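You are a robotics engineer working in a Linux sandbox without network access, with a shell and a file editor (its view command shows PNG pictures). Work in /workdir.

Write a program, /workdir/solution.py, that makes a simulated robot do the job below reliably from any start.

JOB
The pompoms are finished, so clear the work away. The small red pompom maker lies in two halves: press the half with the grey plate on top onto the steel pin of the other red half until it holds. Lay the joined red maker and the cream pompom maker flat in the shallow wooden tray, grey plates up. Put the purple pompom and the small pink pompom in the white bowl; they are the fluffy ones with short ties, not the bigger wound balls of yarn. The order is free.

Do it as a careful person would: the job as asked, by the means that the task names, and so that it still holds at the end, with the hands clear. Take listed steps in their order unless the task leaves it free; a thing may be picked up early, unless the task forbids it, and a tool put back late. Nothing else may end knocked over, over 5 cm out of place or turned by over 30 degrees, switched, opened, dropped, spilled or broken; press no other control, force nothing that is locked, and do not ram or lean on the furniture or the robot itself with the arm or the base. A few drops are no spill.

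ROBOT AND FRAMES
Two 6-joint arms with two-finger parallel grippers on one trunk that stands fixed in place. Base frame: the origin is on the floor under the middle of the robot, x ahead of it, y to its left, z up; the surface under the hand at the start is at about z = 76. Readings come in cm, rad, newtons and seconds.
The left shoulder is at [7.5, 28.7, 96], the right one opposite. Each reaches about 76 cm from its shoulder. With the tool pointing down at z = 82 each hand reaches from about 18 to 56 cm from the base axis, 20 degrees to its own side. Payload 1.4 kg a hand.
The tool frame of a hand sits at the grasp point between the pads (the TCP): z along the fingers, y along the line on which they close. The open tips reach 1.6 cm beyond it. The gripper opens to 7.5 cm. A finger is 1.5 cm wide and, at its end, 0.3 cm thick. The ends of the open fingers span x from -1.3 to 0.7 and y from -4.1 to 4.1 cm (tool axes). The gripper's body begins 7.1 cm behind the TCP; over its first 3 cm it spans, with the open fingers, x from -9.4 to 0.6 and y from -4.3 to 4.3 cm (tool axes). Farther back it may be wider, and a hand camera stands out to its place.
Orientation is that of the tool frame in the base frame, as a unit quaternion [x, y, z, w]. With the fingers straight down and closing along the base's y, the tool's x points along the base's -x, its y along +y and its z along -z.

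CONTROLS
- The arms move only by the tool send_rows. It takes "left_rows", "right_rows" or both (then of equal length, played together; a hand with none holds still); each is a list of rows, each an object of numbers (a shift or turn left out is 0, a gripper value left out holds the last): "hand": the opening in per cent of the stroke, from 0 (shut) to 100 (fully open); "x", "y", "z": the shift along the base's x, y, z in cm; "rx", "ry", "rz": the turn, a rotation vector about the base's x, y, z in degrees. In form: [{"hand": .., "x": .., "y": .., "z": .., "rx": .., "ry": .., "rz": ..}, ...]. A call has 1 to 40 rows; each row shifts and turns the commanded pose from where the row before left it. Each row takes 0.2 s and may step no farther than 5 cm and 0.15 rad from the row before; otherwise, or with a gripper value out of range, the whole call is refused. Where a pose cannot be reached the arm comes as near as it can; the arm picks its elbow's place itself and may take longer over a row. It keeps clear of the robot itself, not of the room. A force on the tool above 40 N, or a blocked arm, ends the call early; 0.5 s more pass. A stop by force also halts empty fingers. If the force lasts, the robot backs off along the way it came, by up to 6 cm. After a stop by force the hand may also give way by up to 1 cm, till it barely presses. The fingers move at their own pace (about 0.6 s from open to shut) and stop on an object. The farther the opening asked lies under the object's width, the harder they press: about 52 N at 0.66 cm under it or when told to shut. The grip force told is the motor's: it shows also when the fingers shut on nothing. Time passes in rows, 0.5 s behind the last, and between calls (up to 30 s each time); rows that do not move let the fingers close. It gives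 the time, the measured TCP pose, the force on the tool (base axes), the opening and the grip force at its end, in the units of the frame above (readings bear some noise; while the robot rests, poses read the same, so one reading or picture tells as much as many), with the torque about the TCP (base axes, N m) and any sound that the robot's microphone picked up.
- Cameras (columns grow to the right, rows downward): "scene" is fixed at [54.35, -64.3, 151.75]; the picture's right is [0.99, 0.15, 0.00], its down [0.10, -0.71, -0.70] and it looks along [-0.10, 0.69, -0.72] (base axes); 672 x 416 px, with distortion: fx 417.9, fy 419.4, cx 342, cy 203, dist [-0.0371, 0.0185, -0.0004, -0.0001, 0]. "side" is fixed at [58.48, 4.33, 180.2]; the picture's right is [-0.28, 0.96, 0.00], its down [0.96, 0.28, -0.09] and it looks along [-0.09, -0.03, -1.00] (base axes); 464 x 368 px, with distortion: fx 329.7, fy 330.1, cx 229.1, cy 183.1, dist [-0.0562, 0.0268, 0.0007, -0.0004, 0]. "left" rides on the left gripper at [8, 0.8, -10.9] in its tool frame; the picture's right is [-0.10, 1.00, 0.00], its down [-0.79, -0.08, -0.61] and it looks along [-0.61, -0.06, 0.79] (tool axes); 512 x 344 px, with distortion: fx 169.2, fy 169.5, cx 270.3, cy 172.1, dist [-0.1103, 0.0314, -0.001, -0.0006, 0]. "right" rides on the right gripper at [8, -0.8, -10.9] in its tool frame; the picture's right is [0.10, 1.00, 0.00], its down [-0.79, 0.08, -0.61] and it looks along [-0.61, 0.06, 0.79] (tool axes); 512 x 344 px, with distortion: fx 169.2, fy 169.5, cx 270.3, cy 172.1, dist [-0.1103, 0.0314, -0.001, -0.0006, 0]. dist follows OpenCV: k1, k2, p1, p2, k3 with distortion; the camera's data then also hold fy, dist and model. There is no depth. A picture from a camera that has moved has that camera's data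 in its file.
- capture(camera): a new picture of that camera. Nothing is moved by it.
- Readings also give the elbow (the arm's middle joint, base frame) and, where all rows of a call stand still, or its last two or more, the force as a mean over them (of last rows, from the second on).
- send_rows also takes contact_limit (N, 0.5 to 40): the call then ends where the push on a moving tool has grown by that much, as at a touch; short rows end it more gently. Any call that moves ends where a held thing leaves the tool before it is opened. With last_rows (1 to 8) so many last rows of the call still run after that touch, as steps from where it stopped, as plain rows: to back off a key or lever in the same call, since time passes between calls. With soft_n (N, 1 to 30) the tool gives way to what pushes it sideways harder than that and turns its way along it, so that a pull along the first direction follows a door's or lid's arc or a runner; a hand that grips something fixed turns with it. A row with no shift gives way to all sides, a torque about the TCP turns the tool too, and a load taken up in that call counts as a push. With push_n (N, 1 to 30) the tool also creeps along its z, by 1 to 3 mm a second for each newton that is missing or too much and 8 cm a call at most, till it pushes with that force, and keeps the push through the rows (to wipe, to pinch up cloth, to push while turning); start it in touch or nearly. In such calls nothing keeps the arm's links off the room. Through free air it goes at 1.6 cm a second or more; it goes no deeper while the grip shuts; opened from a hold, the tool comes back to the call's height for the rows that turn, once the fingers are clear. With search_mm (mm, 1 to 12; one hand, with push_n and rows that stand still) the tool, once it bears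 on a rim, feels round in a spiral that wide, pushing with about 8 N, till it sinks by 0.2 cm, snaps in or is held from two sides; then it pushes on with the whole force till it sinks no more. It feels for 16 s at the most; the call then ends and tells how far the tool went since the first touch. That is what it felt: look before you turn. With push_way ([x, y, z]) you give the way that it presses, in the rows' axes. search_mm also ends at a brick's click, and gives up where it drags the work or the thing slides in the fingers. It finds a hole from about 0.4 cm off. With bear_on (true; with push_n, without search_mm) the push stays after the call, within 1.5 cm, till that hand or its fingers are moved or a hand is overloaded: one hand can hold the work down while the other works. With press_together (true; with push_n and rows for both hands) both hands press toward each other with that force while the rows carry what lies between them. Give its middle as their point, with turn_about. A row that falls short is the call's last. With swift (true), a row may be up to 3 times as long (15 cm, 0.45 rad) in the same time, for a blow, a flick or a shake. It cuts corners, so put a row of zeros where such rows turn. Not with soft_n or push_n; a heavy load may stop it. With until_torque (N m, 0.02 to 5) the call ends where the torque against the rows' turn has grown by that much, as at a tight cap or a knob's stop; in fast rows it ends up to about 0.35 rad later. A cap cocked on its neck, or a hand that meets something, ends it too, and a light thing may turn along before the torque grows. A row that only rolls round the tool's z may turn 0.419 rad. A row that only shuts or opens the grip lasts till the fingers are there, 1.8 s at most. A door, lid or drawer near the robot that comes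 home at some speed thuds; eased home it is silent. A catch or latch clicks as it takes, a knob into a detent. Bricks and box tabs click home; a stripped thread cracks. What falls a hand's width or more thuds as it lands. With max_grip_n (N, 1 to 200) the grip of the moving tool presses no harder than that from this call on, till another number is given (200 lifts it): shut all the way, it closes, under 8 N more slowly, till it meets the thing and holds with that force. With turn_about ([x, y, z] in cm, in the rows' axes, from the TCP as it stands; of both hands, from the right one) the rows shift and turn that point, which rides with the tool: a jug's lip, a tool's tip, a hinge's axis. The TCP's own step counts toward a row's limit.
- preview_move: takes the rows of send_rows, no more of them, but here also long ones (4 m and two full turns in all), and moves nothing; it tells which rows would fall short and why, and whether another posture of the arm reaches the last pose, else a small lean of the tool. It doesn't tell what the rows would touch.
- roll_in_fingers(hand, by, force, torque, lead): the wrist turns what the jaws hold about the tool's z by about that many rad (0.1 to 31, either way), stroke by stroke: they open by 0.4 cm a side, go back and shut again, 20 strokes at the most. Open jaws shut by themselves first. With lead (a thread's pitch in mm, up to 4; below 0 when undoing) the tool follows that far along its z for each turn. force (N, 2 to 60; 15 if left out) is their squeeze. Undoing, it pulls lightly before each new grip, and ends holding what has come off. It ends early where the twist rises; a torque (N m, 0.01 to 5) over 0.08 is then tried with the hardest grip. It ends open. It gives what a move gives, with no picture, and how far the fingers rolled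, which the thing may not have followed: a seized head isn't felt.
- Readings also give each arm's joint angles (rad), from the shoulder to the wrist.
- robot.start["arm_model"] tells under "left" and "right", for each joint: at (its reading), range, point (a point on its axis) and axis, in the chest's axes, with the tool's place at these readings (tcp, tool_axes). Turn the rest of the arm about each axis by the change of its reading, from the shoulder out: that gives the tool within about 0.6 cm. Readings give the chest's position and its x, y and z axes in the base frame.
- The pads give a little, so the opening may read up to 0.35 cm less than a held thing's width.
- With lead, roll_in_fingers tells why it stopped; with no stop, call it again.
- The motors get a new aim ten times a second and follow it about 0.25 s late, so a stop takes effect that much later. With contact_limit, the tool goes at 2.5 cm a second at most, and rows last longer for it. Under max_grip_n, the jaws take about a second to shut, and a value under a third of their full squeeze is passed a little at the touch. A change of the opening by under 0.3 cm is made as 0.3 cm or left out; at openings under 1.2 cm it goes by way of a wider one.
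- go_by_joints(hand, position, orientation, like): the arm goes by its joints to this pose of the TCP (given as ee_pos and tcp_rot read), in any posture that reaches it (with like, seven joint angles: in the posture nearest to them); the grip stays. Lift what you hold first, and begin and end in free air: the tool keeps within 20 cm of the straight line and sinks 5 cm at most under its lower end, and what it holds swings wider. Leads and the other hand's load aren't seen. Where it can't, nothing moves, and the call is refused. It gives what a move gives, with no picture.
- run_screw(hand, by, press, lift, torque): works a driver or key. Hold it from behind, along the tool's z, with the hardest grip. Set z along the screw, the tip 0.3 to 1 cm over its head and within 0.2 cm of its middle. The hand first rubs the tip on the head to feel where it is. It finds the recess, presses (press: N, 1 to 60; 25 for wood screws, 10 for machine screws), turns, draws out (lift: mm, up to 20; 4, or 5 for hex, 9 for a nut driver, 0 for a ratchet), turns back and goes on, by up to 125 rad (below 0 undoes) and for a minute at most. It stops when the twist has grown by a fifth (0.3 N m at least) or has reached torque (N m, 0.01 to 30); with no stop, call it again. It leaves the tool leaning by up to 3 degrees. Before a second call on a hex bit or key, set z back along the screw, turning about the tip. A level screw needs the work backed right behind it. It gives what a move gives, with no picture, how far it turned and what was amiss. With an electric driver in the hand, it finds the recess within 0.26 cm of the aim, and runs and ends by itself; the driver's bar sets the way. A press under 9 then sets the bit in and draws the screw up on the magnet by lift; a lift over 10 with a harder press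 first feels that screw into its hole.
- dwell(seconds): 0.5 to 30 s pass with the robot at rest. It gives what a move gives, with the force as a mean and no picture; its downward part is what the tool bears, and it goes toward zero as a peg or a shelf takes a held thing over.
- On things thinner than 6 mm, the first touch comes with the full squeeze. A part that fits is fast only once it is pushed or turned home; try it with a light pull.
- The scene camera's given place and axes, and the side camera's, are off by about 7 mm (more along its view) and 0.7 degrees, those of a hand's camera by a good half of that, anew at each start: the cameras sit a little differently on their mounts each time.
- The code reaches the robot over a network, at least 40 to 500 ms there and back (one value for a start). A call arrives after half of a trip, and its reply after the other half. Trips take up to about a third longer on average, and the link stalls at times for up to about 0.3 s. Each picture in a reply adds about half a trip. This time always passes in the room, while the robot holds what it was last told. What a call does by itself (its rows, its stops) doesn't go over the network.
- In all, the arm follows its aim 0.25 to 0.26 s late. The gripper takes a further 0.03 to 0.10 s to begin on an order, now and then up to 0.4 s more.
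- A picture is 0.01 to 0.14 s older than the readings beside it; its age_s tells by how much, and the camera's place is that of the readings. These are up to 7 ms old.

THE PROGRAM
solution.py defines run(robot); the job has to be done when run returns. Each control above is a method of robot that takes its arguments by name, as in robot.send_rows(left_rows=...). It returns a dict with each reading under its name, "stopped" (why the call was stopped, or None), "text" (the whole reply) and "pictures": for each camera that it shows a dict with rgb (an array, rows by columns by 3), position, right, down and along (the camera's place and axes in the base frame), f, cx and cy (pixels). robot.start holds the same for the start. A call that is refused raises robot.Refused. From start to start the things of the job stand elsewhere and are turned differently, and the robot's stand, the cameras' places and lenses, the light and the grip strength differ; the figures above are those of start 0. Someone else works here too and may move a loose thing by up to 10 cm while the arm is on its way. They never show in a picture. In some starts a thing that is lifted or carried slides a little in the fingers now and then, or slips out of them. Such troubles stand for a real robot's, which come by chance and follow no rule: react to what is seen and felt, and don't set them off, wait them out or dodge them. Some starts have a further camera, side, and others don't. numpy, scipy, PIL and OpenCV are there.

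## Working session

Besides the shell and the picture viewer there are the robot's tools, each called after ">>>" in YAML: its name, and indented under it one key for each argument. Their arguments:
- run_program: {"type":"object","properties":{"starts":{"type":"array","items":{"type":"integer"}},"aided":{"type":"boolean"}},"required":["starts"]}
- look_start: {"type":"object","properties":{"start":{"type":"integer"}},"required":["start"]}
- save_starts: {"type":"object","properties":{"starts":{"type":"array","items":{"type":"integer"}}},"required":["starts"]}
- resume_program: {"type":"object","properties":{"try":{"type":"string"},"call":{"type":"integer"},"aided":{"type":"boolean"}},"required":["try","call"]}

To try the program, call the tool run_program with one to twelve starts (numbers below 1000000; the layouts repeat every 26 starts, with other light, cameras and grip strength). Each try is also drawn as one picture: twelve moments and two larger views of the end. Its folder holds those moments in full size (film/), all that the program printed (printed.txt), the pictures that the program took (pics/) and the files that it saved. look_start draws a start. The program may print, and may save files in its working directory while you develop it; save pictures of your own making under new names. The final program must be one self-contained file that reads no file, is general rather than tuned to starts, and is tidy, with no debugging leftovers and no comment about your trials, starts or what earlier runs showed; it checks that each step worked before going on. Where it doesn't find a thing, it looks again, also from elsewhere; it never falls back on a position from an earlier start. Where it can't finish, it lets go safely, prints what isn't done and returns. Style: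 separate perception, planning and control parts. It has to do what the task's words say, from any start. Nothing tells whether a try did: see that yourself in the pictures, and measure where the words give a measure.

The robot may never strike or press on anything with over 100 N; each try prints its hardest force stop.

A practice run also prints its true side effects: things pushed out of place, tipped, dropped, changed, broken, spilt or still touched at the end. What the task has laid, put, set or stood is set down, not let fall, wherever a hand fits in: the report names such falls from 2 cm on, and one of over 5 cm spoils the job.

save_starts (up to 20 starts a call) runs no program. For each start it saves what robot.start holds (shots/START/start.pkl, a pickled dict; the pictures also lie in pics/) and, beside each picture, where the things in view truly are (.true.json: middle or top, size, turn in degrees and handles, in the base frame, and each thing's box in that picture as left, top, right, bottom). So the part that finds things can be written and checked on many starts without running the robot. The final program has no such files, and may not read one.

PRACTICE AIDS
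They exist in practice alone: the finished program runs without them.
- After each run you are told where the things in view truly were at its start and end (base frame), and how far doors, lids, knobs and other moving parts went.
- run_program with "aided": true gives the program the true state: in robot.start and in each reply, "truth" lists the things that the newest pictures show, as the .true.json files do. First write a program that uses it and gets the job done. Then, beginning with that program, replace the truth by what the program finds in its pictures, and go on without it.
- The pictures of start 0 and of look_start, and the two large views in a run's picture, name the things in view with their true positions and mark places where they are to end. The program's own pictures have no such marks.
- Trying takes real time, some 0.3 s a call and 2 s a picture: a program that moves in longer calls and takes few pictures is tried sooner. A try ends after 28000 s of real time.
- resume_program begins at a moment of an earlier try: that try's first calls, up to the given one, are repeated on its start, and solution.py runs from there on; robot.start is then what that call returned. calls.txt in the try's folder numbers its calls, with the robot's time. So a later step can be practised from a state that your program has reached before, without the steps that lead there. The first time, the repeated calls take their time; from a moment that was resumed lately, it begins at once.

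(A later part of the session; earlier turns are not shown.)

```bash
cd /workdir && cat src/c_perception.py
```

```text
# ====================================================================================================== perception

LEAST_SCORE = 0.3


def camera_pose(picture):
    left, _, right = np.linalg.svd(np.array([picture[axis] for axis in ("right", "down", "along")], float).T)
    return Pose(left @ right, np.array(picture["position"], float))


class View:
    """A picture with its camera. Colours are taken relative to the table's wood, which removes any colour cast."""

    def __init__(self, picture, camera, tool=None, opening=FULL_OPENING, wood=None):
        self.camera, self.tool = camera, tool
        self.tilt_doubt = 0.005 if tool is None else 0.05
        self.lens = np.array([[picture["f"], 0, picture["cx"]], [0, picture.get("fy", picture["f"]), picture["cy"]],
                              [0, 0, 1.0]])
        self.distortion = np.array(picture.get("dist", np.zeros(5)), float)
        self.rgb = picture["rgb"]
        self.size = np.array(self.rgb.shape[1::-1])
        self.free = np.ones(self.rgb.shape[:2], np.uint8)
        if tool is not None:
            for solid in hand_solids(opening):
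                cv2.fillConvexPoly(self.free, cv2.convexHull(self.project(tool(solid)).round().astype(np.int32)), 0)
            self.free = cv2.erode(self.free, np.ones((5, 5), np.uint8))
        self.wood = self._wood_colour(wood)
        red, green, blue = cv2.split((self.rgb / self.wood).astype(np.float32))
        brightness = (red + green + blue) / 3
        self.channels = np.dstack([brightness, red - green, blue - green, (green - blue) / (brightness + 0.15)])

    def level(self, turn):
        """Put the hand's tilt right, once something that lies flat has shown it."""
        self.camera, self.tool = self.camera.turned(turn, self.tool.pos), self.tool.turned(turn)
        self.tilt_doubt = 0.015

    def _wood_colour(self, known):
        """The table's colour in this picture; what the camera has shown of it before keeps other things out."""
        pixels = np.mgrid[2:self.size[0]:5, 2:self.size[1]:5].reshape(2, -1).T
        colours = self.rgb[pixels[:, 1], pixels[:, 0]] + 1.0
        brightness = colours.mean(axis=1)
        hues = colours / brightness[:, None]
        wood = ((self.rays(pixels)[:, 2] < 0) & (self.free[pixels[:, 1], pixels[:, 0]] > 0)
                & (np.abs(self.on_plane(pixels, TABLE_Z)[:, :2] - [55, 0]) < [30, 50]).all(axis=1)
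                & (colours[:, 0] > 1.1 * colours[:, 2]) & (colours.max(axis=1) < 245))
        if known is not None:
            wood &= length(hues - known / known.mean()) < 0.07
        if wood.sum() < 50:
            return colours.mean(axis=0) if known is None else known
        return np.median(hues[wood], axis=0) * np.median(brightness[wood])

    def project(self, points):
        local = (np.asarray(points, float) - self.camera.pos) @ self.camera.rot
        x, y = np.moveaxis(local[..., :2] / np.maximum(local[..., 2:], 1e-3), -1, 0).clip(-4, 4)
        k1, k2, p1, p2, k3 = self.distortion
        r2 = x * x + y * y
        gain = 1 + r2 * (k1 + r2 * (k2 + r2 * k3))
        bent = np.stack([x * gain + 2 * p1 * x * y + p2 * (r2 + 2 * x * x),
                         y * gain + 2 * p2 * x * y + p1 * (r2 + 2 * y * y)], axis=-1)
        return bent * np.diag(self.lens)[:2] + self.lens[:2, 2]

    def rays(self, pixels):
        pixels = np.asarray(pixels, float)
        flat = cv2.undistortPointsIter(pixels.reshape(-1, 1, 2), self.lens, self.distortion, None, None, (3, 30, 1e-9))
        return (np.c_[flat[:, 0], np.ones(len(flat))] @ self.camera.rot.T).reshape(pixels.shape[:-1] + (3,))

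    def on_plane(self, pixels, z):
        rays = self.rays(pixels)
        return self.camera.pos + rays * ((z - self.camera.pos[2]) / (rays[..., 2:] - 1e-9))

    def scale(self, point):
        """Pixels to the centimetre at this point."""
        return self.lens[0, 0] / max((point - self.camera.pos) @ self.camera.normal, 1.0)

    def shows(self, pixels):
        inside = ((pixels > 2) & (pixels < self.size - 3)).all(axis=-1)
        index = np.where(inside[..., None], pixels, 0).round().astype(int)
        return inside & (self.free[index[..., 1], index[..., 0]] > 0)

    def sample(self, pixels):
        grid = np.atleast_3d(pixels if pixels.ndim == 3 else pixels[None]).astype(np.float32)
        values = cv2.remap(self.channels, grid, None, cv2.INTER_CUBIC, borderMode=cv2.BORDER_REPLICATE)
        return values.reshape(pixels.shape[:-1] + (-1,))


def ramp(value, zero, one):
    return np.clip((value - zero) / (one - zero), 0, 1)


def colour_share(channels, colour):
    """How clearly these channel values have the colour, from 0 to 1."""
    brightness = channels[..., 0]
    red, blue = np.moveaxis(channels[..., 1:3] / (np.abs(brightness[..., None]) + 0.15), -1, 0)
    if colour == "red":
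        return ramp(red, 0.1, 0.3) * ramp(blue, -0.14, -0.06) * ramp(blue - 0.3 * red, 0.12, 0.04)
    if colour == "pink":
        return ramp(red, 0.15, 0.3) * ramp(blue - 0.3 * red, -0.01, 0.08) * ramp(blue, 0.9, 0.7)
    if colour == "purple":
        return ramp(blue - red, 0.4, 0.7) * ramp(red, -0.12, -0.02)
    if colour == "grey":
        return ramp(blue - red, 0.05, 0.17) * ramp(red, 0.02, -0.04) * ramp(blue, 0.5, 0.35)
    if colour == "pale":
        return ramp(brightness, 0.6, 0.9) * ramp(np.abs(red), 0.3, 0.2)
    if colour == "orange":
        return ramp(red, 0.15, 0.3) * ramp(blue, 0.0, -0.1)
    return ramp(np.hypot(red, blue), 0.12, 0.07)


class Hull:
    """The outline of one convex piece in a picture."""

    def __init__(self, view, points):
        pixels = view.project(points)
        corners = cv2.convexHull(pixels.astype(np.float32), returnPoints=False).ravel()
        steps = np.roll(pixels[corners], -1, axis=0) - pixels[corners]
        self.corners = points[corners]
        self.lengths = length(steps) + 1e-9
        self.normals = steps[:, ::-1] * [1, -1] / self.lengths[:, None]
        self.offsets = (self.normals * pixels[corners]).sum(axis=1)

    def distance(self, pixels):
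        return (pixels @ self.normals.T - self.offsets).max(axis=1)

    def samples(self, spacing):
        ends = np.r_[0, np.cumsum(self.lengths)]
        count = int(np.clip(ends[-1] / spacing, 4, 300))
        places = (np.arange(count) + 0.5) * ends[-1] / count
        side = np.searchsorted(ends, places) - 1
        share = ((places - ends[side]) / self.lengths[side])[:, None]
        return self.corners[side] * (1 - share) + np.roll(self.corners, -1, axis=0)[side] * share, self.normals[side]


@dataclass
class Outline:
    """Points on the visible edges of a thing, with their outward normals in the picture and their kind of edge."""
    points: np.ndarray
    pixels: np.ndarray
    normals: np.ndarray
    edges: np.ndarray
    seen_share: float


def trace_pieces(view, pieces, pose, spacing):
    hulls = [Hull(view, pose(piece.points)) for piece in pieces]
    gap = min(1.5, 0.15 * view.scale(pose.pos))
    parts = []
    for piece, hull in zip(pieces, hulls):
        points, normals = hull.samples(spacing)
        pixels = view.project(points)
        edges = np.tile(np.array(piece.edge, float), (len(points), 1))
        keep, lower = np.ones(len(points), bool), np.full(len(points), np.inf)
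        for other, other_hull in zip(pieces, hulls):
            if other is piece or MARK in (piece.layer, other.layer):
                continue
            if other.layer >= piece.layer:
                keep &= other_hull.distance(pixels) > (gap / 2 if other.layer == piece.layer else 1.3 * gap)
            else:
                lower = np.minimum(lower, other_hull.distance(pixels))
        if piece.edge_on_lower:
            edges[lower < 0] = piece.edge_on_lower
        keep &= np.abs(lower) > gap
        parts.append((points[keep], pixels[keep], normals[keep], edges[keep]))
    return [np.vstack(column) for column in zip(*parts)]


def trace_strips(view, strips, pose):
    points = pose(strips.points)
    pixels = view.project(points)
    runs = view.project(pose(strips.points + 0.05 * strips.runs)) - pixels
    normals = runs[:, ::-1] * [1, -1] / (length(runs)[:, None] + 1e-9)
    widths = ((pixels - view.project(pose(strips.across))) * normals).sum(axis=1)
    facing = ((view.camera.pos - points) * (strips.facings @ pose.rot.T)).sum(axis=1) > 0
    keep = facing & (np.abs(widths) > np.where(strips.facings[:, 2] > 0, 1.5, 4.0))
    return points[keep], pixels[keep], (normals * np.sign(widths)[:, None])[keep], strips.edges[keep]


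def trace(view, shape, pose, hidden_by=(), spacing=1.5):
    points, pixels, normals, edges = (trace_strips(view, shape, pose) if isinstance(shape, Strips)
                                      else trace_pieces(view, shape, pose, spacing))
    seen = view.shows(pixels) & ((points - view.camera.pos) @ view.camera.normal > 1)
    for hull in hidden_by:
        seen &= hull.distance(pixels) > 2.5
    return Outline(points[seen], pixels[seen], normals[seen], edges[seen], seen.mean() if len(seen) else 0.0)


def find_edges(view, outline, reach, blur):
    """For each outline point, how far along its normal the best edge lies (pixels) and how clear it is (0 to 1)."""
    span = max(1, round(2 * blur))
    steps = np.arange(-reach - 1 - span / 2, reach + 1.01 + span / 2, 0.5)
    values = view.sample(outline.pixels[:, None] + steps[:, None] * outline.normals[:, None])
    profile = np.einsum("nsc,nc->ns", values, outline.edges)
    drop, steps = profile[:, :-2 * span] - profile[:, 2 * span:], steps[span:-span]
    best = 2 + np.argmax((drop * np.exp(-0.5 * (steps / reach) ** 2))[:, 2:-2], axis=1)
    around = np.take_along_axis(drop, best[:, None] + np.arange(-2, 3), axis=1)
    weights = np.maximum(around - 0.35 * around[:, 2:3], 0) + 1e-9
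    return steps[best] + weights @ np.linspace(-1, 1, 5) / weights.sum(axis=1), around[:, 2].clip(0, 1)


@dataclass
class Match:
    """How well an outline lies on the picture's edges, on the whole and in its weakest fifth."""
    pose: Pose
    score: float = 0.0
    weakest: float = 0.0
    seen_share: float = 0.0


def fit_outline(view, shape, pose, prior, reaches, hidden_by=(), roughness=0.12):
    """Move the pose till the outline lies on the picture's edges. prior(pose) gives further errors, in deviations."""
    slack = max(0.8, roughness * min(view.scale(pose.pos), 15.0))
    for reach in reaches:
        outline = trace(view, shape, pose, hidden_by)
        if len(outline.points) < 12:
            return Match(pose)
        offsets, clarity = find_edges(view, outline, reach, slack / 3)
        targets = outline.pixels + offsets[:, None] * outline.normals
        local = pose.inverse()(outline.points)
        deviation = max(0.3, reach / 4)

        def errors(step, base):
            moved = base.turned(rotation(step[:3])).shifted(step[3:])
            return np.r_[((view.project(moved(local)) - targets) * outline.normals).sum(axis=1), prior(moved)]

        for _ in range(3):
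            now = errors(np.zeros(6), pose)
            slopes = np.array([(errors(1e-4 * axis, pose) - now) / 1e-4 for axis in np.eye(6)]).T
            weights = np.ones(len(now))
            weights[:len(local)] = clarity / (1 + (now[:len(local)] / (1.5 * deviation)) ** 2) / (4 * deviation ** 2)
            weighted = slopes.T * weights
            step = -np.linalg.solve(weighted @ slopes + 1e-3 * np.eye(6), weighted @ now)
            pose = pose.turned(rotation(step[:3])).shifted(step[3:])
    outline = trace(view, shape, pose, hidden_by)
    if len(outline.points) < 12:
        return Match(pose)
    offsets, clarity = find_edges(view, outline, max(2.0, slack), slack / 3)
    hits = (clarity * np.exp(-0.5 * (offsets / slack) ** 2))[np.argsort(heading(outline.points - pose.pos))]
    fifths = np.convolve(np.tile(hits, 2), np.ones(len(hits) // 5), "valid") / (len(hits) // 5)
    return Match(pose, float(hits.mean()), float(fifths.min()), outline.seen_share)


def find_mount(picture, tool, opening):
    """Where a hand's camera really sits in the tool's frame, told by the outline of the fingers."""
    view = View(picture, camera_pose(picture))
    fingers = [Piece(solid, 0, SHADED_EDGE) for solid in finger_solids(opening, FINGER_SECTIONS[:4])]
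    match = fit_outline(view, fingers, tool, near_prior(tool, 0.002, 0.4), (10, 10, 7, 4, 3, 2, 2))
    return (match.pose if match.score > 0.2 else tool).inverse() @ view.camera


def near_prior(expected, turn, shift):
    return lambda pose: np.r_[rotation_vector(expected.rot.T @ pose.rot) / turn,
                              expected.rot.T @ (pose.pos - expected.pos) / shift]


def align_roughly(view, kind, pose, span, yaws, hidden_by=()):
    """Try shifts of up to span (cm) at each yaw, and give the pose whose outline has the most contrast."""
    middle = pose.pos + kind.height / 2 * UP
    scale = view.scale(middle)
    step = max(1.0, 0.17 * scale)
    count = int(min(span * scale / step, 9)) + 1
    shifts = step * np.mgrid[-count:count + 1, -count:count + 1].reshape(2, -1).T
    best_contrast, best = -np.inf, pose
    for yaw in yaws:
        turned = Pose.flat(*pose.pos, yaw)
        outline = trace(view, kind.shape, turned, hidden_by, spacing=2 * step)
        if len(outline.points) < 8:
            continue
        pixels = outline.pixels + shifts[:, None]
        across = view.sample(pixels - step * outline.normals) - view.sample(pixels + step * outline.normals)
        contrast = np.einsum("snc,nc->sn", across, outline.edges).clip(-0.5, 2.0).mean(axis=1)
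        if contrast.max() > best_contrast:
            place = view.on_plane(view.project(middle) + shifts[contrast.argmax()], middle[2])
            best_contrast, best = contrast.max(), turned.shifted(place - middle)
    return best


def resting_prior(view, start):
    """A thing rests on the table, as far as the camera's place is known. A hand's camera errs about the fingertips."""
    foot, doubt = (start.pos, 0.2) if view.tool is None else (np.r_[view.tool.pos[:2], TABLE_Z + 0.3], 0.5)
    return lambda pose: np.r_[pose.normal[:2] / view.tilt_doubt, pose.normal @ (pose.pos - foot) / doubt,
                              wrap(pose.yaw - start.yaw) / 0.5, (pose.pos - start.pos) / 3.0]


@dataclass
class Sighting:
    """A thing found in a picture. The turn about the fingertips, which set it upright, is a hand's error of tilt."""
    pose: Pose
    score: float
    seen_share: float
    turn: np.ndarray


def share_at(view, pixels, colour, hidden_by=(), unseen=1.0):
    seen = view.shows(pixels)
    for hull in hidden_by:
        seen &= hull.distance(pixels) > 1
    return colour_share(view.sample(pixels[seen]), colour).mean() if seen.any() else unseen


def colour_fit(view, kind, pose, hidden_by=()):
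    """Whether the thing's colours are where they belong."""
    return np.prod([ramp(share_at(view, view.project(pose(points)), colour, hidden_by), 0.15, 0.55)
                    for colour, points in kind.swatches])


def confinement(view, kind, pose, hidden_by=()):
< truncated lines 306-334 >
...np.pi)
    return Sighting(Pose.flat(*level.pos, yaw), float(score), match.seen_share, turn)


class TopView:
    """A picture laid out flat, at some height over the part of the table that the arms can reach."""
    STEP = 0.3
    GRID = np.moveaxis(np.mgrid[12:84:STEP, -62:62:STEP], 0, -1)

    def __init__(self, view, height):
        self.points = np.dstack([self.GRID, np.full(self.GRID.shape[:2], TABLE_Z + height)])
        pixels = view.project(self.points)
        sight = self.points - view.camera.pos
        fine_enough = length(sight) < view.lens[0, 0] / 2.2
        self.seen = (view.shows(pixels) & (sight @ view.camera.normal > 1) & fine_enough).astype(np.float32)
        self.channels = view.sample(pixels)

    def mean_in_ring(self, values, inner, outer):
        half = int(outer / self.STEP) + 1
        distance = self.STEP * length(np.moveaxis(np.mgrid[-half:half + 1, -half:half + 1], 0, -1))
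        kernel = ((distance >= inner) & (distance <= outer)).astype(np.float32)
        total = cv2.filter2D((values * self.seen).astype(np.float32), -1, kernel, borderType=cv2.BORDER_CONSTANT)
        seen = cv2.filter2D(self.seen, -1, kernel, borderType=cv2.BORDER_CONSTANT)
        return total / np.maximum(seen, 0.6 * kernel.sum())

    def peaks(self, response, least, apart, count):
        response, found = response.copy(), []
        while len(found) < count and response.max() > least:
            found.append(np.unravel_index(response.argmax(), response.shape))
            response[length(self.GRID - self.GRID[found[-1]]) < apart] = 0
        return found


def blob_guesses(view, kind):
    """Places where a patch of the thing's colour and about its size stands out."""
    colour, points = ("red", [kind.middle]) if kind in (PLATE_HALF, RED_MAKER) else kind.swatches[0]
    top = TopView(view, points[0][2])
    share = colour_share(top.channels, colour)
    response = top.mean_in_ring(share, 0, kind.radius) - top.mean_in_ring(share, kind.radius + 1.0, kind.radius + 2.5)
    return [Pose.flat(*top.GRID[peak], TABLE_Z) for peak in top.peaks(response, 0.12, kind.radius + 2.0, 5)]


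def tray_guesses(view):
    """Poses at which the brightness drops outward along all four sides of the tray's rim."""
    top = TopView(view, TRAY.height)
    brightness = cv2.GaussianBlur(np.log(np.abs(top.channels[..., 0]) + 0.15), (0, 0), 1.2)
    slope = np.dstack(np.gradient(brightness)) * cv2.erode(top.seen, np.ones((5, 5)))[..., None]
    yaws, responses = np.arange(0, np.pi, np.radians(3)), []
    half = int(length(TRAY_OUTER) / top.STEP) + 2
    for yaw in yaws:
        corners = Pose.flat(0, 0, 0, yaw)(prism(rectangle(*TRAY_OUTER), 0.0))[:, :2]
        sides = []
        for a, b in zip(corners, np.roll(corners, -1, axis=0)):
            kernel = np.zeros((2 * half + 1, 2 * half + 1), np.float32)
            cv2.line(kernel, *(tuple(int(v) for v in (half + end[::-1] / top.STEP).round()) for end in (a, b)), 1.0)
            inward = -(a + b) / length(a + b)
            rise = (slope @ inward / 0.04).clip(0, 1).astype(np.float32)
            sides.append(cv2.filter2D(rise, -1, kernel / kernel.sum(), borderType=cv2.BORDER_CONSTANT))
        responses.append(np.mean(sides, axis=0) - 0.25 * np.std(sides, axis=0))
    best = np.argmax(responses, axis=0)
    return [Pose.flat(*top.GRID[peak], TABLE_Z, yaws[best[peak]])
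            for peak in top.peaks(np.max(responses, axis=0), 0.35, 4.0, 3)]


def search(view, kind, hidden_by=()):
    """All that may be this kind of thing in the picture."""
    if kind is TRAY:
        return [refind(view, kind, guess @ Pose.flat(x, 0, 0), hidden_by)
                for guess in tray_guesses(view) for x in (-3.0, 0.0, 3.0)]
    yaws = np.arange(0, np.pi, np.pi / 15) if kind.form == "maker" else [0.0]
    return [match_resting(view, kind, guess, yaws, hidden_by, wary=True) for guess in blob_guesses(view, kind)]


def refind(view, kind, expected, hidden_by=()):
    """The thing at about its expected pose."""
    turns = np.radians([0, -3, 3, -7, 7, -13, 13]) if kind.half_length else np.zeros(1)
    return match_resting(view, kind, expected, expected.yaw + turns, hidden_by)


def find_near(view, kind, expected, hidden_by=()):
    """The thing in a hand's picture, where it is expected or where it has been moved to; None if it does not show."""
    best = refind(view, kind, expected, hidden_by)
    if best.score < (0.78 if kind in (TRAY, BOWL) else 0.55):
        others = search(view, kind, hidden_by)
        if kind in (TRAY, BOWL):
            others += [refind(view, kind, expected.shifted(distance * along(angle)), hidden_by)
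                       for distance in (3.0, 7.5) for angle in np.radians(np.arange(0, 360, 45))]
        best = max([best] + [other for other in others if apart(other.pose, expected) < 18],
                   key=lambda sighting: sighting.score)
        if kind.half_length:
            best.pose = Pose.flat(*best.pose.pos, expected.yaw + wrap(best.pose.yaw - expected.yaw, np.pi))
    return best if best.score > kind.least_score else None


def most_likely(views, kind, weight):
    """The place that the views agree on best, as the name of the steepest view that shows it well and the pose."""
    found = {name: search(view, kind) for name, view in views.items()}

    def backing(pose):
        return [max([other.score for other in others if apart(other.pose, pose) < 6], default=0.0)
                for others in found.values()]

    def worth(pose):
        return weight(pose) * (max(backing(pose)) + sum(backing(pose))) / 2

    def slant(pair):
        camera = views[pair[0]].camera
        return apart(camera, pair[1]) / (camera.pos[2] - TABLE_Z)

    best = max((sighting.pose for sightings in found.values() for sighting in sightings), key=worth, default=None)
    if best is None or worth(best) < LEAST_SCORE:
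        return None, None
    return min([(name, sighting.pose) for name, sightings in found.items() for sighting in sightings
                if apart(sighting.pose, best) < 6 and sighting.score > 0.7 * max(backing(best))], key=slant)


def bareness(views):
    """A function that tells how surely the table is bare round a point, from 0 to 1."""
    tops = [TopView(view, 0.0) for view in views]
    bare = np.max([top.mean_in_ring(colour_share(top.channels, "wood"), 0, 5.0) for top in tops], axis=0)
    return lambda point: bare[tuple(((point[:2] - TopView.GRID[0, 0]) / TopView.STEP).round().astype(int))]


def cover(view, kind, pose):
    """The parts of the picture that a thing hides."""
    return [Hull(view, pose(piece.points)) for piece in kind.shape if piece.layer != MARK]


def find_in_bowl(view, kind, bowl):
    """Where the pompom lies in the bowl, by its colour within the rim; None if it does not show there."""
    step = 0.25
    grid = np.mgrid[-7:7:step, -7:7:step].reshape(2, -1).T
    grid = grid[length(grid) < BOWL_INSIDE[-1, 0] - 0.5]
    pixels = view.project(bowl(np.c_[grid, np.full(len(grid), BOWL.height)]))
    share = colour_share(view.sample(pixels), kind.swatches[0][0]) * view.shows(pixels)
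    if share.sum() * step ** 2 < 0.35 * kind.radius ** 2:
        return None
    foot = bowl.pos[2] + BOWL_INSIDE[1, 1]
    offset = (view.on_plane(share @ pixels / share.sum(), foot + kind.grip_height) - bowl.pos)[:2]
    offset *= min(1.0, (6.0 - kind.radius) / (length(offset) + 1e-9))
    return Pose.flat(*(bowl.pos[:2] + offset), foot)


def find_hold(view, kind, hold):
    """A maker's hold as the hand's own picture shows it, after any sliding; None if it is not between the fingers."""
    expected = view.tool @ hold.inverse()
    best = fit_outline(view, kind.shape, expected, None, ())
    starts = [((0, 0, 0), (3, 2, 2))] + [((x, 0, z), (7, 5, 3, 2, 2)) for z in (0, 0.8) for x in (0, 0.7, -0.7)]
    for slide, reaches in starts:
        start = expected.shifted(view.tool.rot @ slide)
        match = fit_outline(view, kind.shape, start, near_prior(start, 0.08, 0.4), reaches)
        if match.score > best.score + 0.06:
            best = match
        if best.score > 0.65:
            break
    return best.pose.inverse() @ view.tool if best.score > LEAST_SCORE else None


def find_beneath(view, pin, plate):
    """The pin half, mostly hidden by the plate half that is held above it."""
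    return fit_outline(view, PIN_HALF.shape, pin, near_prior(pin, 0.015, 0.3), (6, 4, 3, 2, 2),
                       cover(view, PLATE_HALF, plate))


def hangs_on(view, pin, plate):
    """Whether the pin half shows right under the lifted plate half, and no longer where it lay."""
    joined = plate @ Pose.flat(0, 0, -JOINED_LIFT)
    side = view.project(joined(circle(RED_SIZE.ring, 1.4, count=72)))
    top = view.project(pin(lathe([(1.2, 1.5), (1.6, 1.5), (2.0, 1.5)])))
    return (share_at(view, side, "red", cover(view, PLATE_HALF, plate)) > 0.25
            and share_at(view, top, "red", cover(view, RED_MAKER, joined)) < 0.25)


def without(world, *kinds):
    return {kind: pose for kind, pose in world.items() if kind not in kinds}


class Scene:
    """What is known of the things. A hand's close look counts first, and shows how far off the fixed cameras are."""

    def __init__(self, bases):
        self.bases = np.array(bases)
        self.things = [PLATE_HALF, PIN_HALF, CREAM_MAKER, PURPLE_POMPOM, PINK_POMPOM]
        self.world = {}
        self.stowed = {}
        self.seen_only_by = {}
        self.camera_errors = defaultdict(lambda: [np.zeros(3)])
        self.doubted = []
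        self.bareness = None

    @property
    def loose(self):
        return [kind for kind in self.things if kind not in self.stowed]

    def contents(self, home):
        return [kind for kind in self.stowed if HOMES[kind] is home]

    def place(self, kind, pose):
        """Note a thing's pose; what lies in it goes along."""
        if kind in self.world and kind.half_length:
            pose = Pose.flat(*pose.pos, self.world[kind].yaw + wrap(pose.yaw - self.world[kind].yaw, np.pi))
        self.world[kind] = pose
        self.world.update({thing: pose @ self.stowed[thing] for thing in self.contents(kind)})

    def merge_halves(self, pose):
        for half in (PLATE_HALF, PIN_HALF):
            self.things.remove(half)
            self.world.pop(half, None)
            self.seen_only_by.pop(half, None)
        self.things.insert(0, RED_MAKER)
        self.world[RED_MAKER] = pose

    def doubt(self, kind):
        self.doubted.append((kind, self.world[kind]))

    def credit(self, kind, pose):
        """How far to believe a sighting: less out of reach, far from the last one, or where a close look failed."""
        if kind.form == "maker" and any(apart(pose, self.world[thing]) < 3 for thing in self.contents(TRAY)):
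            return 0.0
        distance = length((pose.pos - self.bases)[:, :2]).min()
        moved = apart(pose, self.world[kind]) if kind in self.world else 0.0
        doubts = sum(other is kind and apart(pose, place) < 5 for other, place in self.doubted)
        return ramp(distance, 84, 74) * (1.0 if moved < 18 else 0.7) * 0.8 ** doubts

    def camera_error(self, name):
        return np.median(self.camera_errors[name], axis=0)

    def survey(self, pictures):
        """Take in the fixed cameras' pictures, and give the things that they do not show."""
        views = {name: View(picture, camera_pose(picture).shifted(self.camera_error(name)))
                 for name, picture in pictures.items()}
        self.bareness = bareness(views.values())
        self.seen_only_by = {}
        for kind in [TRAY, BOWL] + self.loose:
            name, pose = most_likely(views, kind, partial(self.credit, kind))
            if name:
                self.place(kind, Pose.flat(*pose.pos[:2], TABLE_Z, pose.yaw))
                self.seen_only_by[kind] = name
        return [kind for kind in [TRAY, BOWL] + self.loose if kind not in self.seen_only_by]

    def discover(self, view, kind):
        """Look for a thing anywhere in a hand's picture, and tell whether it shows."""
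        _, pose = most_likely({"hand": view}, kind, partial(self.credit, kind))
        if pose is not None:
            self.place(kind, Pose.flat(*pose.pos[:2], TABLE_Z, pose.yaw))
        return pose is not None

    def correct(self, kind, pose):
        """Note a close look's pose, and shift by its news what only the same fixed camera has shown."""
        name = self.seen_only_by.pop(kind, None)
        if name and apart(pose, self.world[kind]) < 7:
            before = self.camera_error(name)
            self.camera_errors[name].append(before + (pose.pos - self.world[kind].pos) * [1, 1, 0])
            for other in [other for other, camera in self.seen_only_by.items() if camera == name]:
                self.place(other, self.world[other].shifted(self.camera_error(name) - before))
        self.place(kind, pose)

    def sight(self, view, kind, hidden_by=()):
        inside = [hull for thing in self.contents(kind) for hull in cover(view, thing, self.world[thing])]
        return find_near(view, kind, self.world[kind], [*hidden_by, *inside])

    def sight_neighbours(self, view, known, hidden_by):
        """Correct the places of the things round the hand, other than those known, where it has a good view of them."""
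        for kind, pose in without(self.world, *known, *self.stowed).items():
            steep = view.camera.pos[2] - TABLE_Z - kind.height > 0.25 * apart(view.camera, pose)
            if steep and apart(pose, view.tool) < 17 + max(kind.radius, kind.half_length):
                wide = kind in self.seen_only_by and kind is not TRAY
                sighting = self.sight(view, kind, hidden_by) if wide else refind(view, kind, pose, hidden_by)
                if sighting and sighting.score > 0.6 and sighting.seen_share > 0.65 and apart(sighting.pose, pose) < 12:
                    self.correct(kind, sighting.pose)

    def seems_home(self, kind):
        if kind not in HOMES:
            return False
        local = self.world[HOMES[kind]].inverse()(self.world[kind].pos)[:2]
        return (np.abs(local) < TRAY_INNER - 2).all() if HOMES[kind] is TRAY else length(local) < BOWL.radius

    def take_stock(self, view, kind):
        """Note whether the thing lies in its home as it should. The view has just shown that home and is level."""
        home = self.world[HOMES[kind]]
        self.stowed.pop(kind, None)
        self.seen_only_by.pop(kind, None)
        if kind.form == "pompom":
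            pose, flat = find_in_bowl(view, kind, home), True
        else:
            sighting = find_near(view, kind, self.world.get(kind, home))
            pose = sighting and sighting.pose
            flat = sighting and length(rotation_vector(sighting.turn)) < 0.14 and pose.pos[2] < home.pos[2] + 1.6
        if pose:
            self.place(kind, pose)
            if flat and self.seems_home(kind):
                self.stowed[kind] = home.inverse() @ self.world[kind]
```

```bash
cd /workdir && sed -n 300,340p src/c_perception.py; cat src/d_planning.py
```

```text
    """Whether the thing's colours are where they belong."""
    return np.prod([ramp(share_at(view, view.project(pose(points)), colour, hidden_by), 0.15, 0.55)
                    for colour, points in kind.swatches])


def confinement(view, kind, pose, hidden_by=()):
    """Whether the thing's colours end where it ends, unlike those of a bigger thing."""
    outline = trace(view, kind.shape, pose, hidden_by)
    beyond = outline.pixels + outline.normals * (0.4 * view.scale(pose.pos) + 0.8)
    return np.prod([ramp(share_at(view, beyond, colour, [*hidden_by, *cover(view, kind, pose)], 0.0), 0.6, 0.2)
                    for colour in kind.confined])


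def match_resting(view, kind, guess, yaws, hidden_by=(), wary=False):
    """The thing at about the guessed place. A wary match also rules out bigger things of the same colours."""
    fills_picture = kind in (TRAY, BOWL) and view.tool is not None
    if fills_picture:
        start, reaches = guess, (30, 24, 18, 12, 8, 5, 3, 2)
    else:
        start = align_roughly(view, kind, guess, 1.5, yaws, hidden_by)
        wide = np.clip(0.55 * view.scale(start.pos), 2.5, 8.0)
        reaches = (wide, 0.75 * wide + 0.5, 0.4 * wide + 1.2, 2.0, 2.0)
    roughness = 0.3 if kind.form == "pompom" else 0.12
    match = fit_outline(view, kind.shape, start, resting_prior(view, start), reaches, hidden_by, roughness)
    raw = match.pose
    turn = uprighting(raw.normal)
    level = raw.turned(turn, None if view.tool is None else view.tool.pos)
    plausible = ramp(raw.tilt, 0.3, 0.18) * np.interp(level.pos[2] - TABLE_Z, [-1.8, -0.8, 2.3, 3.3], [0, 1, 1, 0])
    seen_enough = ramp(match.seen_share, *((0.3, 0.9) if view.tool is None else (0.12, 0.35)))
    score = match.score * colour_fit(view, kind, raw, hidden_by) * seen_enough * plausible
    if wary:
        score *= confinement(view, kind, raw, hidden_by)
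    if fills_picture:
        score *= np.interp(match.weakest, [0.0, 0.35], [0.4, 1.0])
    yaw = 0.0 if kind.half_length == 0 else guess.yaw + wrap(level.yaw - guess.yaw, np.pi)
    return Sighting(Pose.flat(*level.pos, yaw), float(score), match.seen_share, turn)


class TopView:
    """A picture laid out flat, at some height over the part of the table that the arms can reach."""
    STEP = 0.3


# ======================================================================================================== planning
# A world maps each kind of thing to its pose. A hold is the pose of the tool in the frame of the thing it grips.

HOVER = 8.0
DETOUR_COST = 3.0
AZIMUTHS = np.radians(np.arange(0, 360, 15))
LOOKOUTS = [np.array([x, y, TABLE_Z]) for y in (-26.0, 0.0, 26.0) for x in (36.0, 56.0)]
LEANS = np.radians([0, -15, 10, 20, 28, 35, 41, 46, 50, 53, 56])


def tool_rotation(azimuth, lean):
    """Fingers that close level and lean from straight down toward the azimuth, with the camera behind them."""
    return rotation(azimuth * UP) @ rotation([0, -lean, 0]) @ np.diag([-1.0, 1.0, -1.0])


def stack(poses):
    return np.array([pose.rot for pose in poses]), np.array([pose.pos for pose in poses])


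class Reach:
    """Which tool poses an arm can take: it turns on its base, bends in one plane, and swings and rolls its wrist."""
    JOINTS = [0, 1, 3, 4, 5, 6]

    def __init__(self, start, side):
        model = start["arm_model"][side]
        chest = Pose(np.array(start["chest axes"], float).T, np.array(start["chest position"], float))
        tool = chest @ Pose(np.array(model["tool_axes"], float).T, np.array(model["tcp"], float))
        base, shoulder, elbow, pitch, swing, _ = chest(model["point"])[self.JOINTS]
        axes = np.array(model["axis"], float)[self.JOINTS] @ chest.rot.T
        wrist = swing + axes[4] * (axes[4] @ (pitch - swing))
        self.base = base * [1, 1, 0]
        self.shoulder = np.array([length((shoulder - base)[:2]), shoulder[2]])
        self.links = length(np.diff([shoulder, elbow, pitch, wrist], axis=0))
        self.wrist = tool.inverse()(wrist)
        level = np.cross(UP, wrist - base)
        senses = np.sign((axes * [UP, level, level, level, np.cross(level, wrist - pitch), tool.normal]).sum(axis=1))
        leeway = (np.array(model["range"]).T - model["at"])[:, self.JOINTS]
        self.limits = self._angles(*stack([tool]))[0] + np.sort(senses * leeway, axis=0)

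    def _angles(self, rots, places):
        upper, fore, last = self.links
        wrist = places + rots @ self.wrist - self.base
        bearing = heading(wrist)
        outward = np.c_[np.cos(bearing), np.sin(bearing), np.zeros(len(bearing))]
        fingers = rots[:, :, 2]
        dip = np.arctan2(-fingers[:, 2], (fingers * outward).sum(axis=1))
        swing = np.arcsin(np.clip((fingers * np.cross(outward, UP)).sum(axis=1), -1, 1))
        across = np.einsum("ni,nij->nj", -np.sin(dip)[:, None] * outward - np.cos(dip)[:, None] * UP, rots)
        span = np.c_[length(wrist[:, :2]) - last * np.cos(dip), wrist[:, 2] + last * np.sin(dip)] - self.shoulder
        bend = np.arccos(np.clip((length(span) ** 2 - upper ** 2 - fore ** 2) / (2 * upper * fore), -1, 1))
        upper_dip = -heading(span) - np.arctan2(fore * np.sin(bend), upper + fore * np.cos(bend))
        angles = np.c_[bearing, upper_dip, bend, dip - upper_dip - bend, swing, -heading(across)]
        return angles, upper + fore - length(span)

    def slack(self, rots, places):
        """About how far each pose is from the end of the arm's reach; below zero beyond it."""
        angles, stretch = self._angles(rots, places)
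        return np.minimum(stretch, 15 * np.minimum(angles - self.limits[0], self.limits[1] - angles).min(axis=1))

    def draw_in(self, pose):
        """The shift toward the arm's base that brings a pose just beyond its stretch within it."""
        stretch = self._angles(*stack([pose]))[1][0]
        return 1.1 * min(stretch - 0.6, 0.0) * along(heading(pose.pos - self.base))

    def distance(self, point):
        return length((point - self.base)[..., :2])

    def sag(self, point):
        """About how far the hand stays under its aim out there."""
        return 0.05 * max(self.distance(point) - 35.0, 0.0)

    def pose(self, radius, bearing, z, lean):
        return Pose(tool_rotation(bearing, lean), self.base + radius * along(bearing) + z * UP)


def gap(kind, pose, points):
    """How far the points are from a thing, which counts as solid down to the table; below zero inside it."""
    local = (points - pose.pos) @ pose.rot
    flat, above = local[..., :2], local[..., 2] - kind.height
    if kind.form == "pompom":
        return np.hypot(length(flat), np.maximum(local[..., 2] - kind.grip_height, 0)) - 0.8 * kind.radius
    if kind is TRAY:
        aside = np.maximum((np.abs(flat) - TRAY_OUTER).max(axis=-1), (TRAY_INNER - np.abs(flat)).min(axis=-1))
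    elif kind is BOWL:
        inside = np.interp(local[..., 2], BOWL_INSIDE[:, 1], BOWL_INSIDE[:, 0])
        aside = np.maximum(length(flat) - kind.radius, 0.85 * (inside - length(flat)))
    else:
        bar = length(np.maximum(np.abs(flat) - [kind.half_length - 0.8, 0], 0)) - 0.8
        aside = np.minimum(length(flat) - kind.radius, bar)
    return np.where((aside > 0) & (above > 0), np.hypot(aside, above), np.maximum(aside, above))


def clearance(rots, places, points, obstacles):
    """For each pose, the least gap between its points and the obstacles."""
    spread = points @ rots.transpose(0, 2, 1) + places[:, None]
    gaps = [gap(kind, pose, spread).min(axis=1) for kind, pose in obstacles.items()]
    return np.min(gaps + [np.full(len(places), np.inf)], axis=0)


def height_over_table(rots, places, points):
    return (rots[:, 2] @ points.T).min(axis=1) + places[:, 2] - TABLE_Z


def hand_points(opening):
    """Points on the hand, and in the space that its fingertips sweep as they shut."""
    depths, least, thickness = np.array(FINGER_SECTIONS[::-1]).T
    fingers = [[x, side * (opening / 2 + np.interp(z, depths, thickness)), z]
               for z in np.linspace(depths[0], depths[-1], 8) for side in (1, -1)
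               for x in np.linspace(np.interp(z, depths, least), FINGER_EDGE, 3)]
    swept = [[x, y, z] for z, far_edge, _ in FINGER_SECTIONS[:2] for x in (far_edge, FINGER_EDGE)
             for y in np.linspace(-0.4, 0.4, 9) * opening]
    palm = [[x, y, -5.5] for x in (-9.4, -4.3, FINGER_EDGE) for y in (-2.0, 2.0)]
    return np.vstack([fingers, swept, palm, camera_points()])


def camera_points():
    box = np.array(list(itertools.product((-1.2, 1.2), (-2.0, 0.0, 2.0), (-1.2, 1.2)))) + CAMERA_BOX
    return np.vstack([box, CAMERA_BOX * [0.5, 1, 1]])


def body_points(kind):
    if kind.form == "pompom":
        return lathe([(0.5 * kind.radius, 0.0), (kind.radius, kind.grip_height)], count=8)
    ends = [(side * kind.half_length * share, y) for side in (1, -1) for share in (0.75, 1.0) for y in (-0.7, 0.7)]
    return np.vstack([circle(kind.radius, 0.0, count=12), prism(ends, 0.0)])


def loose_opening(kind):
    """An opening that is just clear of the thing."""
    return min(FULL_OPENING, 2 * kind.radius + (0.3 if kind.form == "pompom" else 1.2))


def shortage(value, wanted):
    return np.maximum(wanted - value, 0) ** 2


def posture_costs(reach, tools, opening, obstacles, lean_weight=3.0):
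    """What speaks against each of these tool poses: little reach to spare, a strong lean, things close by."""
    rots, places = stack(tools)
    slack = np.minimum(reach.slack(rots, places), reach.slack(rots, places + HOVER * UP) + 0.8)
    room = height_over_table(rots, places, camera_points()) - 0.3
    usable = (slack > 0.6) & (room > 0.3)
    room[usable] = np.minimum(room[usable], clearance(rots[usable], places[usable], hand_points(opening), obstacles))
    lean = np.arccos(np.clip(-rots[:, 2, 2], -1, 1))
    costs = (lean_weight * lean ** 2 + shortage(slack, 3.5) / 2 + 6 * shortage(slack, 2.0)
             + 2 * shortage(room, 1.8) + 6 * shortage(room, 0.8))
    return np.where(usable & (room > 0.1), costs, np.inf)


def make_hold(kind, azimuth, lean, shortfall=0.0):
    rot = tool_rotation(azimuth, lean)
    tip_z, tip_x, _ = FINGER_SECTIONS[0]
    depth = kind.grip_depth - shortfall
    place = kind.middle + 0.4 * shortfall * UP - rot @ [-0.44 * depth, 0, tip_z - depth]
    lowest = min((place + rot @ [x, 0, tip_z])[2] for x in (tip_x, FINGER_EDGE))
    return Pose(rot, place + max(0.15 - lowest, 0) * UP)


def possible_holds(kind):
    """Pairs of a hold and its cost. A maker is taken by its ring, clear of its hinges; a far pompom by the tips."""
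    if kind.form == "pompom":
        return [(make_hold(kind, azimuth, lean, shortfall), 2.5 * shortfall ** 2)
                for azimuth in AZIMUTHS for lean in LEANS for shortfall in (0.0, 0.5, 1.0)]
    return [(make_hold(kind, end + askew, lean), 6 * askew ** 2)
            for end in (0, np.pi) for askew in np.radians(np.arange(-40, 41, 10)) for lean in LEANS
            if abs(askew) < 0.45 + 0.5 * lean]


@dataclass
class Berths:
    """Poses in which a thing may be put down, each with a cost. The host is what it is put in or on, if anything."""
    host: Kind
    poses: list
    costs: np.ndarray


def free_berths(world, kind, host, poses, costs, wanted, least):
    room = clearance(*stack(poses), body_points(kind), without(world, kind))
    costs = costs + 2 * shortage(room, wanted)
    keep = np.flatnonzero(room > least)
    return Berths(host, [poses[index] for index in keep], costs[keep])


def tray_berths(world, kind):
    """Places toward either end of the tray, which leaves the other end for the other maker."""
    spots = [(side * x, y) for side in (1, -1) for x in (4.0, 5.0, 6.0, 7.0) for y in (-3.0, -1.5, 0.0, 1.5, 3.0)]
    poses = [world[TRAY] @ Pose.flat(x, y, TRAY_FLOOR, yaw) for x, y in spots for yaw in AZIMUTHS]
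    costs = np.repeat([0.3 * (abs(x) - 6) ** 2 + 0.05 * y ** 2 for x, y in spots], len(AZIMUTHS))
    return free_berths(world, kind, TRAY, poses, costs, wanted=2.2, least=0.7)


def rest_height(world, kind, point):
    """How high a pompom's foot comes to rest over this point of the bowl, on the bowl or on the other pompom."""
    bowl, size = world[BOWL], kind.grip_height
    radii = np.linspace(0, BOWL_INSIDE[-1, 0], 30)
    aside = np.abs(radii - length((point - bowl.pos)[:2]))
    floor = np.interp(radii, *BOWL_INSIDE.T)
    heights = [bowl.pos[2] + (floor + np.sqrt(np.maximum(size ** 2 - aside ** 2, 0)))[aside < size].max()]
    for other, pose in without(world, kind).items():
        between, touching = length((point - pose.pos)[:2]), size + other.grip_height
        if other.form == "pompom" and between < touching:
            heights.append(pose(other.middle)[2] + np.sqrt(touching ** 2 - between ** 2))
    return max(heights) - size


def bowl_berths(world, kind):
    """Places low in the bowl, somewhat off its middle so that both pompoms lie side by side."""
    poses, costs = [], []
    for radius, angle in itertools.product((2.2, 3.2), AZIMUTHS[::2]):
        point = world[BOWL].pos + radius * along(angle)
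        height = rest_height(world, kind, point)
        for spare in (0.0, 0.6, 1.2):
            poses.append(Pose.flat(*point[:2], height + spare))
            costs.append(1.5 * (height - world[BOWL].pos[2]) + 2.5 * spare)
    return Berths(BOWL, poses, np.array(costs))


def pin_berths(world):
    """The plate half seated on the pin half, in line with it."""
    return Berths(PIN_HALF, [world[PIN_HALF] @ Pose.flat(0, 0, JOINED_LIFT, yaw) for yaw in (0, np.pi)], np.zeros(2))


def table_berths(world, kind, taker, bareness):
    """Free places on the table from which the taker's arm can easily take the thing."""
    spots = [np.array([x, y, TABLE_Z]) for x in range(30, 49, 3) for y in range(-21, 22, 3)]
    poses, costs = [], []
    for spot in spots:
        if TRAY in world and (np.abs(world[TRAY].inverse()(spot)[:2]) < TRAY_OUTER).all():
            continue
        for askew in np.radians([0] if kind.form == "pompom" else [-40, -20, 0, 20, 40, 140, 160, 180, 200, 220]):
            poses.append(Pose.flat(*spot, heading(spot - taker.base) + askew))
            costs.append(0.03 * (taker.distance(spot) - 39) ** 2 + 0.04 * length(spot - world[kind].pos)
                         + np.sin(askew) ** 2 + 15 * (1 - bareness(spot)))
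    return free_berths(world, kind, None, poses, np.array(costs), wanted=4.5, least=2.0)


@dataclass
class Placement:
    cost: float
    berth: Pose = None
    tool: Pose = None


def plan_placement(reach, world, kind, hold, berths, near=None):
    """The best berth and tool pose for a thing held so. A maker keeps its lean; a pompom may be turned any way."""
    if not berths.poses:
        return Placement(np.inf)
    if kind.form == "pompom":
        middle = hold.inverse()(kind.middle)
        rots = [tool_rotation(azimuth, lean) for azimuth in AZIMUTHS for lean in LEANS]
        tools = [Pose(rot, berth(kind.middle) - rot @ middle) for berth in berths.poses for rot in rots]
    else:
        tools = [berth @ hold for berth in berths.poses]
    each = len(tools) // len(berths.poses)
    if berths.host is PIN_HALF:
        costs = posture_costs(reach, tools, loose_opening(kind), without(world, kind, PIN_HALF), lean_weight=30.0)
    else:
        costs = posture_costs(reach, tools, loose_opening(kind), without(world, kind))
    costs += np.repeat(berths.costs, each) + change_costs(tools, near)
    best = costs.argmin()
    if costs[best] == np.inf:
        return Placement(np.inf)
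    return Placement(costs[best], berths.poses[best // each], tools[best])


def differences(tools, other):
    """By what angle each tool pose is turned from the other one, and how far it is shifted."""
    rots, places = stack(tools)
    return np.arccos(np.clip(((rots * other.rot).sum(axis=(1, 2)) - 1) / 2, -1, 1)), length((places - other.pos)[:, :2])


def change_costs(tools, near, shunned=()):
    """A slight preference for staying near the tool's present pose, and a strong one against grasps that failed."""
    costs = np.zeros(len(tools))
    if near is not None:
        turn, shift = differences(tools, near)
        costs += 1.5 * turn + 0.1 * shift
    for grasp in shunned:
        turn, shift = differences(tools, grasp)
        costs += 4.0 * np.exp(-(turn / 0.25) ** 2) * (shift < 3.0)
    return costs


@dataclass
class Transfer:
    """Which arm takes a thing by which hold, and the berth that it can then put it in."""
    cost: float
    side: str = None
    hold: Pose = None
    berth: Pose = None


def plan_transfer(reaches, world, kind, berths, near, shunned):
    """The best hold with which one arm can both take the thing and put it in one of the berths."""
    holds, hold_costs = zip(*possible_holds(kind))
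    tools = [world[kind] @ hold for hold in holds]
    hold_costs = np.array(hold_costs) + change_costs(tools, near, shunned)
    best = Transfer(np.inf)
    for side, reach in reaches.items():
        costs = posture_costs(reach, tools, FULL_OPENING, without(world, kind)) + hold_costs
        for index in np.argsort(costs)[:1 if kind.form == "pompom" else None]:
            if costs[index] >= best.cost:
                break
            placement = plan_placement(reach, world, kind, holds[index], berths)
            if costs[index] + placement.cost < best.cost:
                best = Transfer(costs[index] + placement.cost, side, holds[index], placement.berth)
    return best


@dataclass
class Errand:
    """A thing to move: to its goal, or, given a taker, to a place on the table that suits the taker's arm."""
    kind: Kind
    taker: Reach = None
    bareness: object = None

    def berths(self, world):
        if self.taker:
            return table_berths(world, self.kind, self.taker, self.bareness)
        if self.kind is PLATE_HALF:
            return pin_berths(world)
        return (tray_berths if HOMES[self.kind] is TRAY else bowl_berths)(world, self.kind)

    def plan(self, reaches, world, shunned=(), near=None):
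        return plan_transfer(reaches, world, self.kind, self.berths(world), near, shunned)


def choose_errand(reaches, world, kind, bareness, shunned):
    """Take the thing straight to its goal, or first bring it or the pin half nearer; None if neither can be done."""
    direct = Errand(kind)
    best, least = direct, direct.plan(reaches, world, shunned).cost
    for moved, taker in itertools.product([kind, PIN_HALF] if kind is PLATE_HALF else [kind], reaches.values()):
        if least < DETOUR_COST:
            break
        detour = Errand(moved, taker, bareness)
        first = detour.plan(reaches, world, shunned)
        if DETOUR_COST + first.cost < least:
            cost = DETOUR_COST + first.cost + min(direct.plan(reaches, {**world, moved: first.berth}).cost, 100.0)
            if cost < least:
                best, least = detour, cost
    return best if np.isfinite(least) else None


def choose_onward(reaches, side, world, kind, hold, bareness):
    """For a thing already held: straight to its home, or to the table in reach of the arm nearest to that."""
    direct = Errand(kind)
    if plan_placement(reaches[side], world, kind, hold, direct.berths(world)).cost < 2 * DETOUR_COST:
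        return direct
    return Errand(kind, min(reaches.values(), key=lambda reach: reach.distance(world[HOMES[kind]].pos)), bareness)


def plan_look(reaches, world, point):
    """The arm and the pose, well above all things, from which a hand's camera shows this point best."""
    options = []
    for side, reach in reaches.items():
        bearing, distance = heading(point - reach.base), reach.distance(point)
        radii = np.repeat(np.minimum(max(distance, 28.0), [90.0, 66.0, 60.0, 54.0, 48.0, 40.0]), len(LEANS))
        tools = [reach.pose(radius, bearing, TABLE_Z + 15, lean) for radius, lean in zip(radii, itertools.cycle(LEANS))]
        costs = posture_costs(reach, tools, FULL_OPENING, world) + 0.15 * (distance - radii) + 0.01 * distance
        options.append((costs.min(), side, tools[costs.argmin()]))
    return min(options, key=lambda option: option[0])[1:]


def swing_path(reach, start, goal):
    """Poses from start to goal that swing about the arm's base and never turn the wrist through its stop."""
    polar, leans = [], []
    for pose in (start, goal):
        bearing = heading(pose.pos - reach.base)
        azimuth = bearing + wrap(heading(pose.rot[:, 1]) - np.pi / 2 - bearing)
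        polar.append(np.array([reach.distance(pose.pos), bearing, pose.pos[2], azimuth]))
        leans.append(rotation(-azimuth * UP) @ pose.rot)
    change, tip = polar[1] - polar[0], rotation_vector(leans[1] @ leans[0].T)
    count = 2 + int(max(length(goal.pos - start.pos) / 2.0, abs(change[3]) / 0.09, length(tip) / 0.09))
    path = []
    for share in np.linspace(0, 1, count):
        radius, bearing, z, azimuth = polar[0] + share * change
        path.append(Pose(rotation(azimuth * UP) @ rotation(share * tip) @ leans[0],
                         reach.base + radius * along(bearing) + z * UP))
    return path


def plan_route(reach, start, goal, points, obstacles, margin):
    """The swing from start to goal, raised no more than it takes to keep the points clear of table and things."""
    path = swing_path(reach, start, goal)
    rots, places = stack(path)
    lifts = np.maximum(margin - height_over_table(rots, places, points), 0)
    for _ in range(30):
        lifts += 0.5 * (clearance(rots, places + lifts[:, None] * UP, points, obstacles) < margin)
    steps_apart = np.abs(np.subtract.outer(np.arange(len(path)), np.arange(len(path))))
    lifts = (lifts - np.maximum(steps_apart - 2, 0)).max(axis=1)
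    route = [pose.shifted((lift + reach.sag(pose.pos)) * UP) for pose, lift in zip(path + [goal], [*lifts, 0.0])]
    return [pose.shifted(reach.draw_in(pose)) for pose in route[:1] + route]
```

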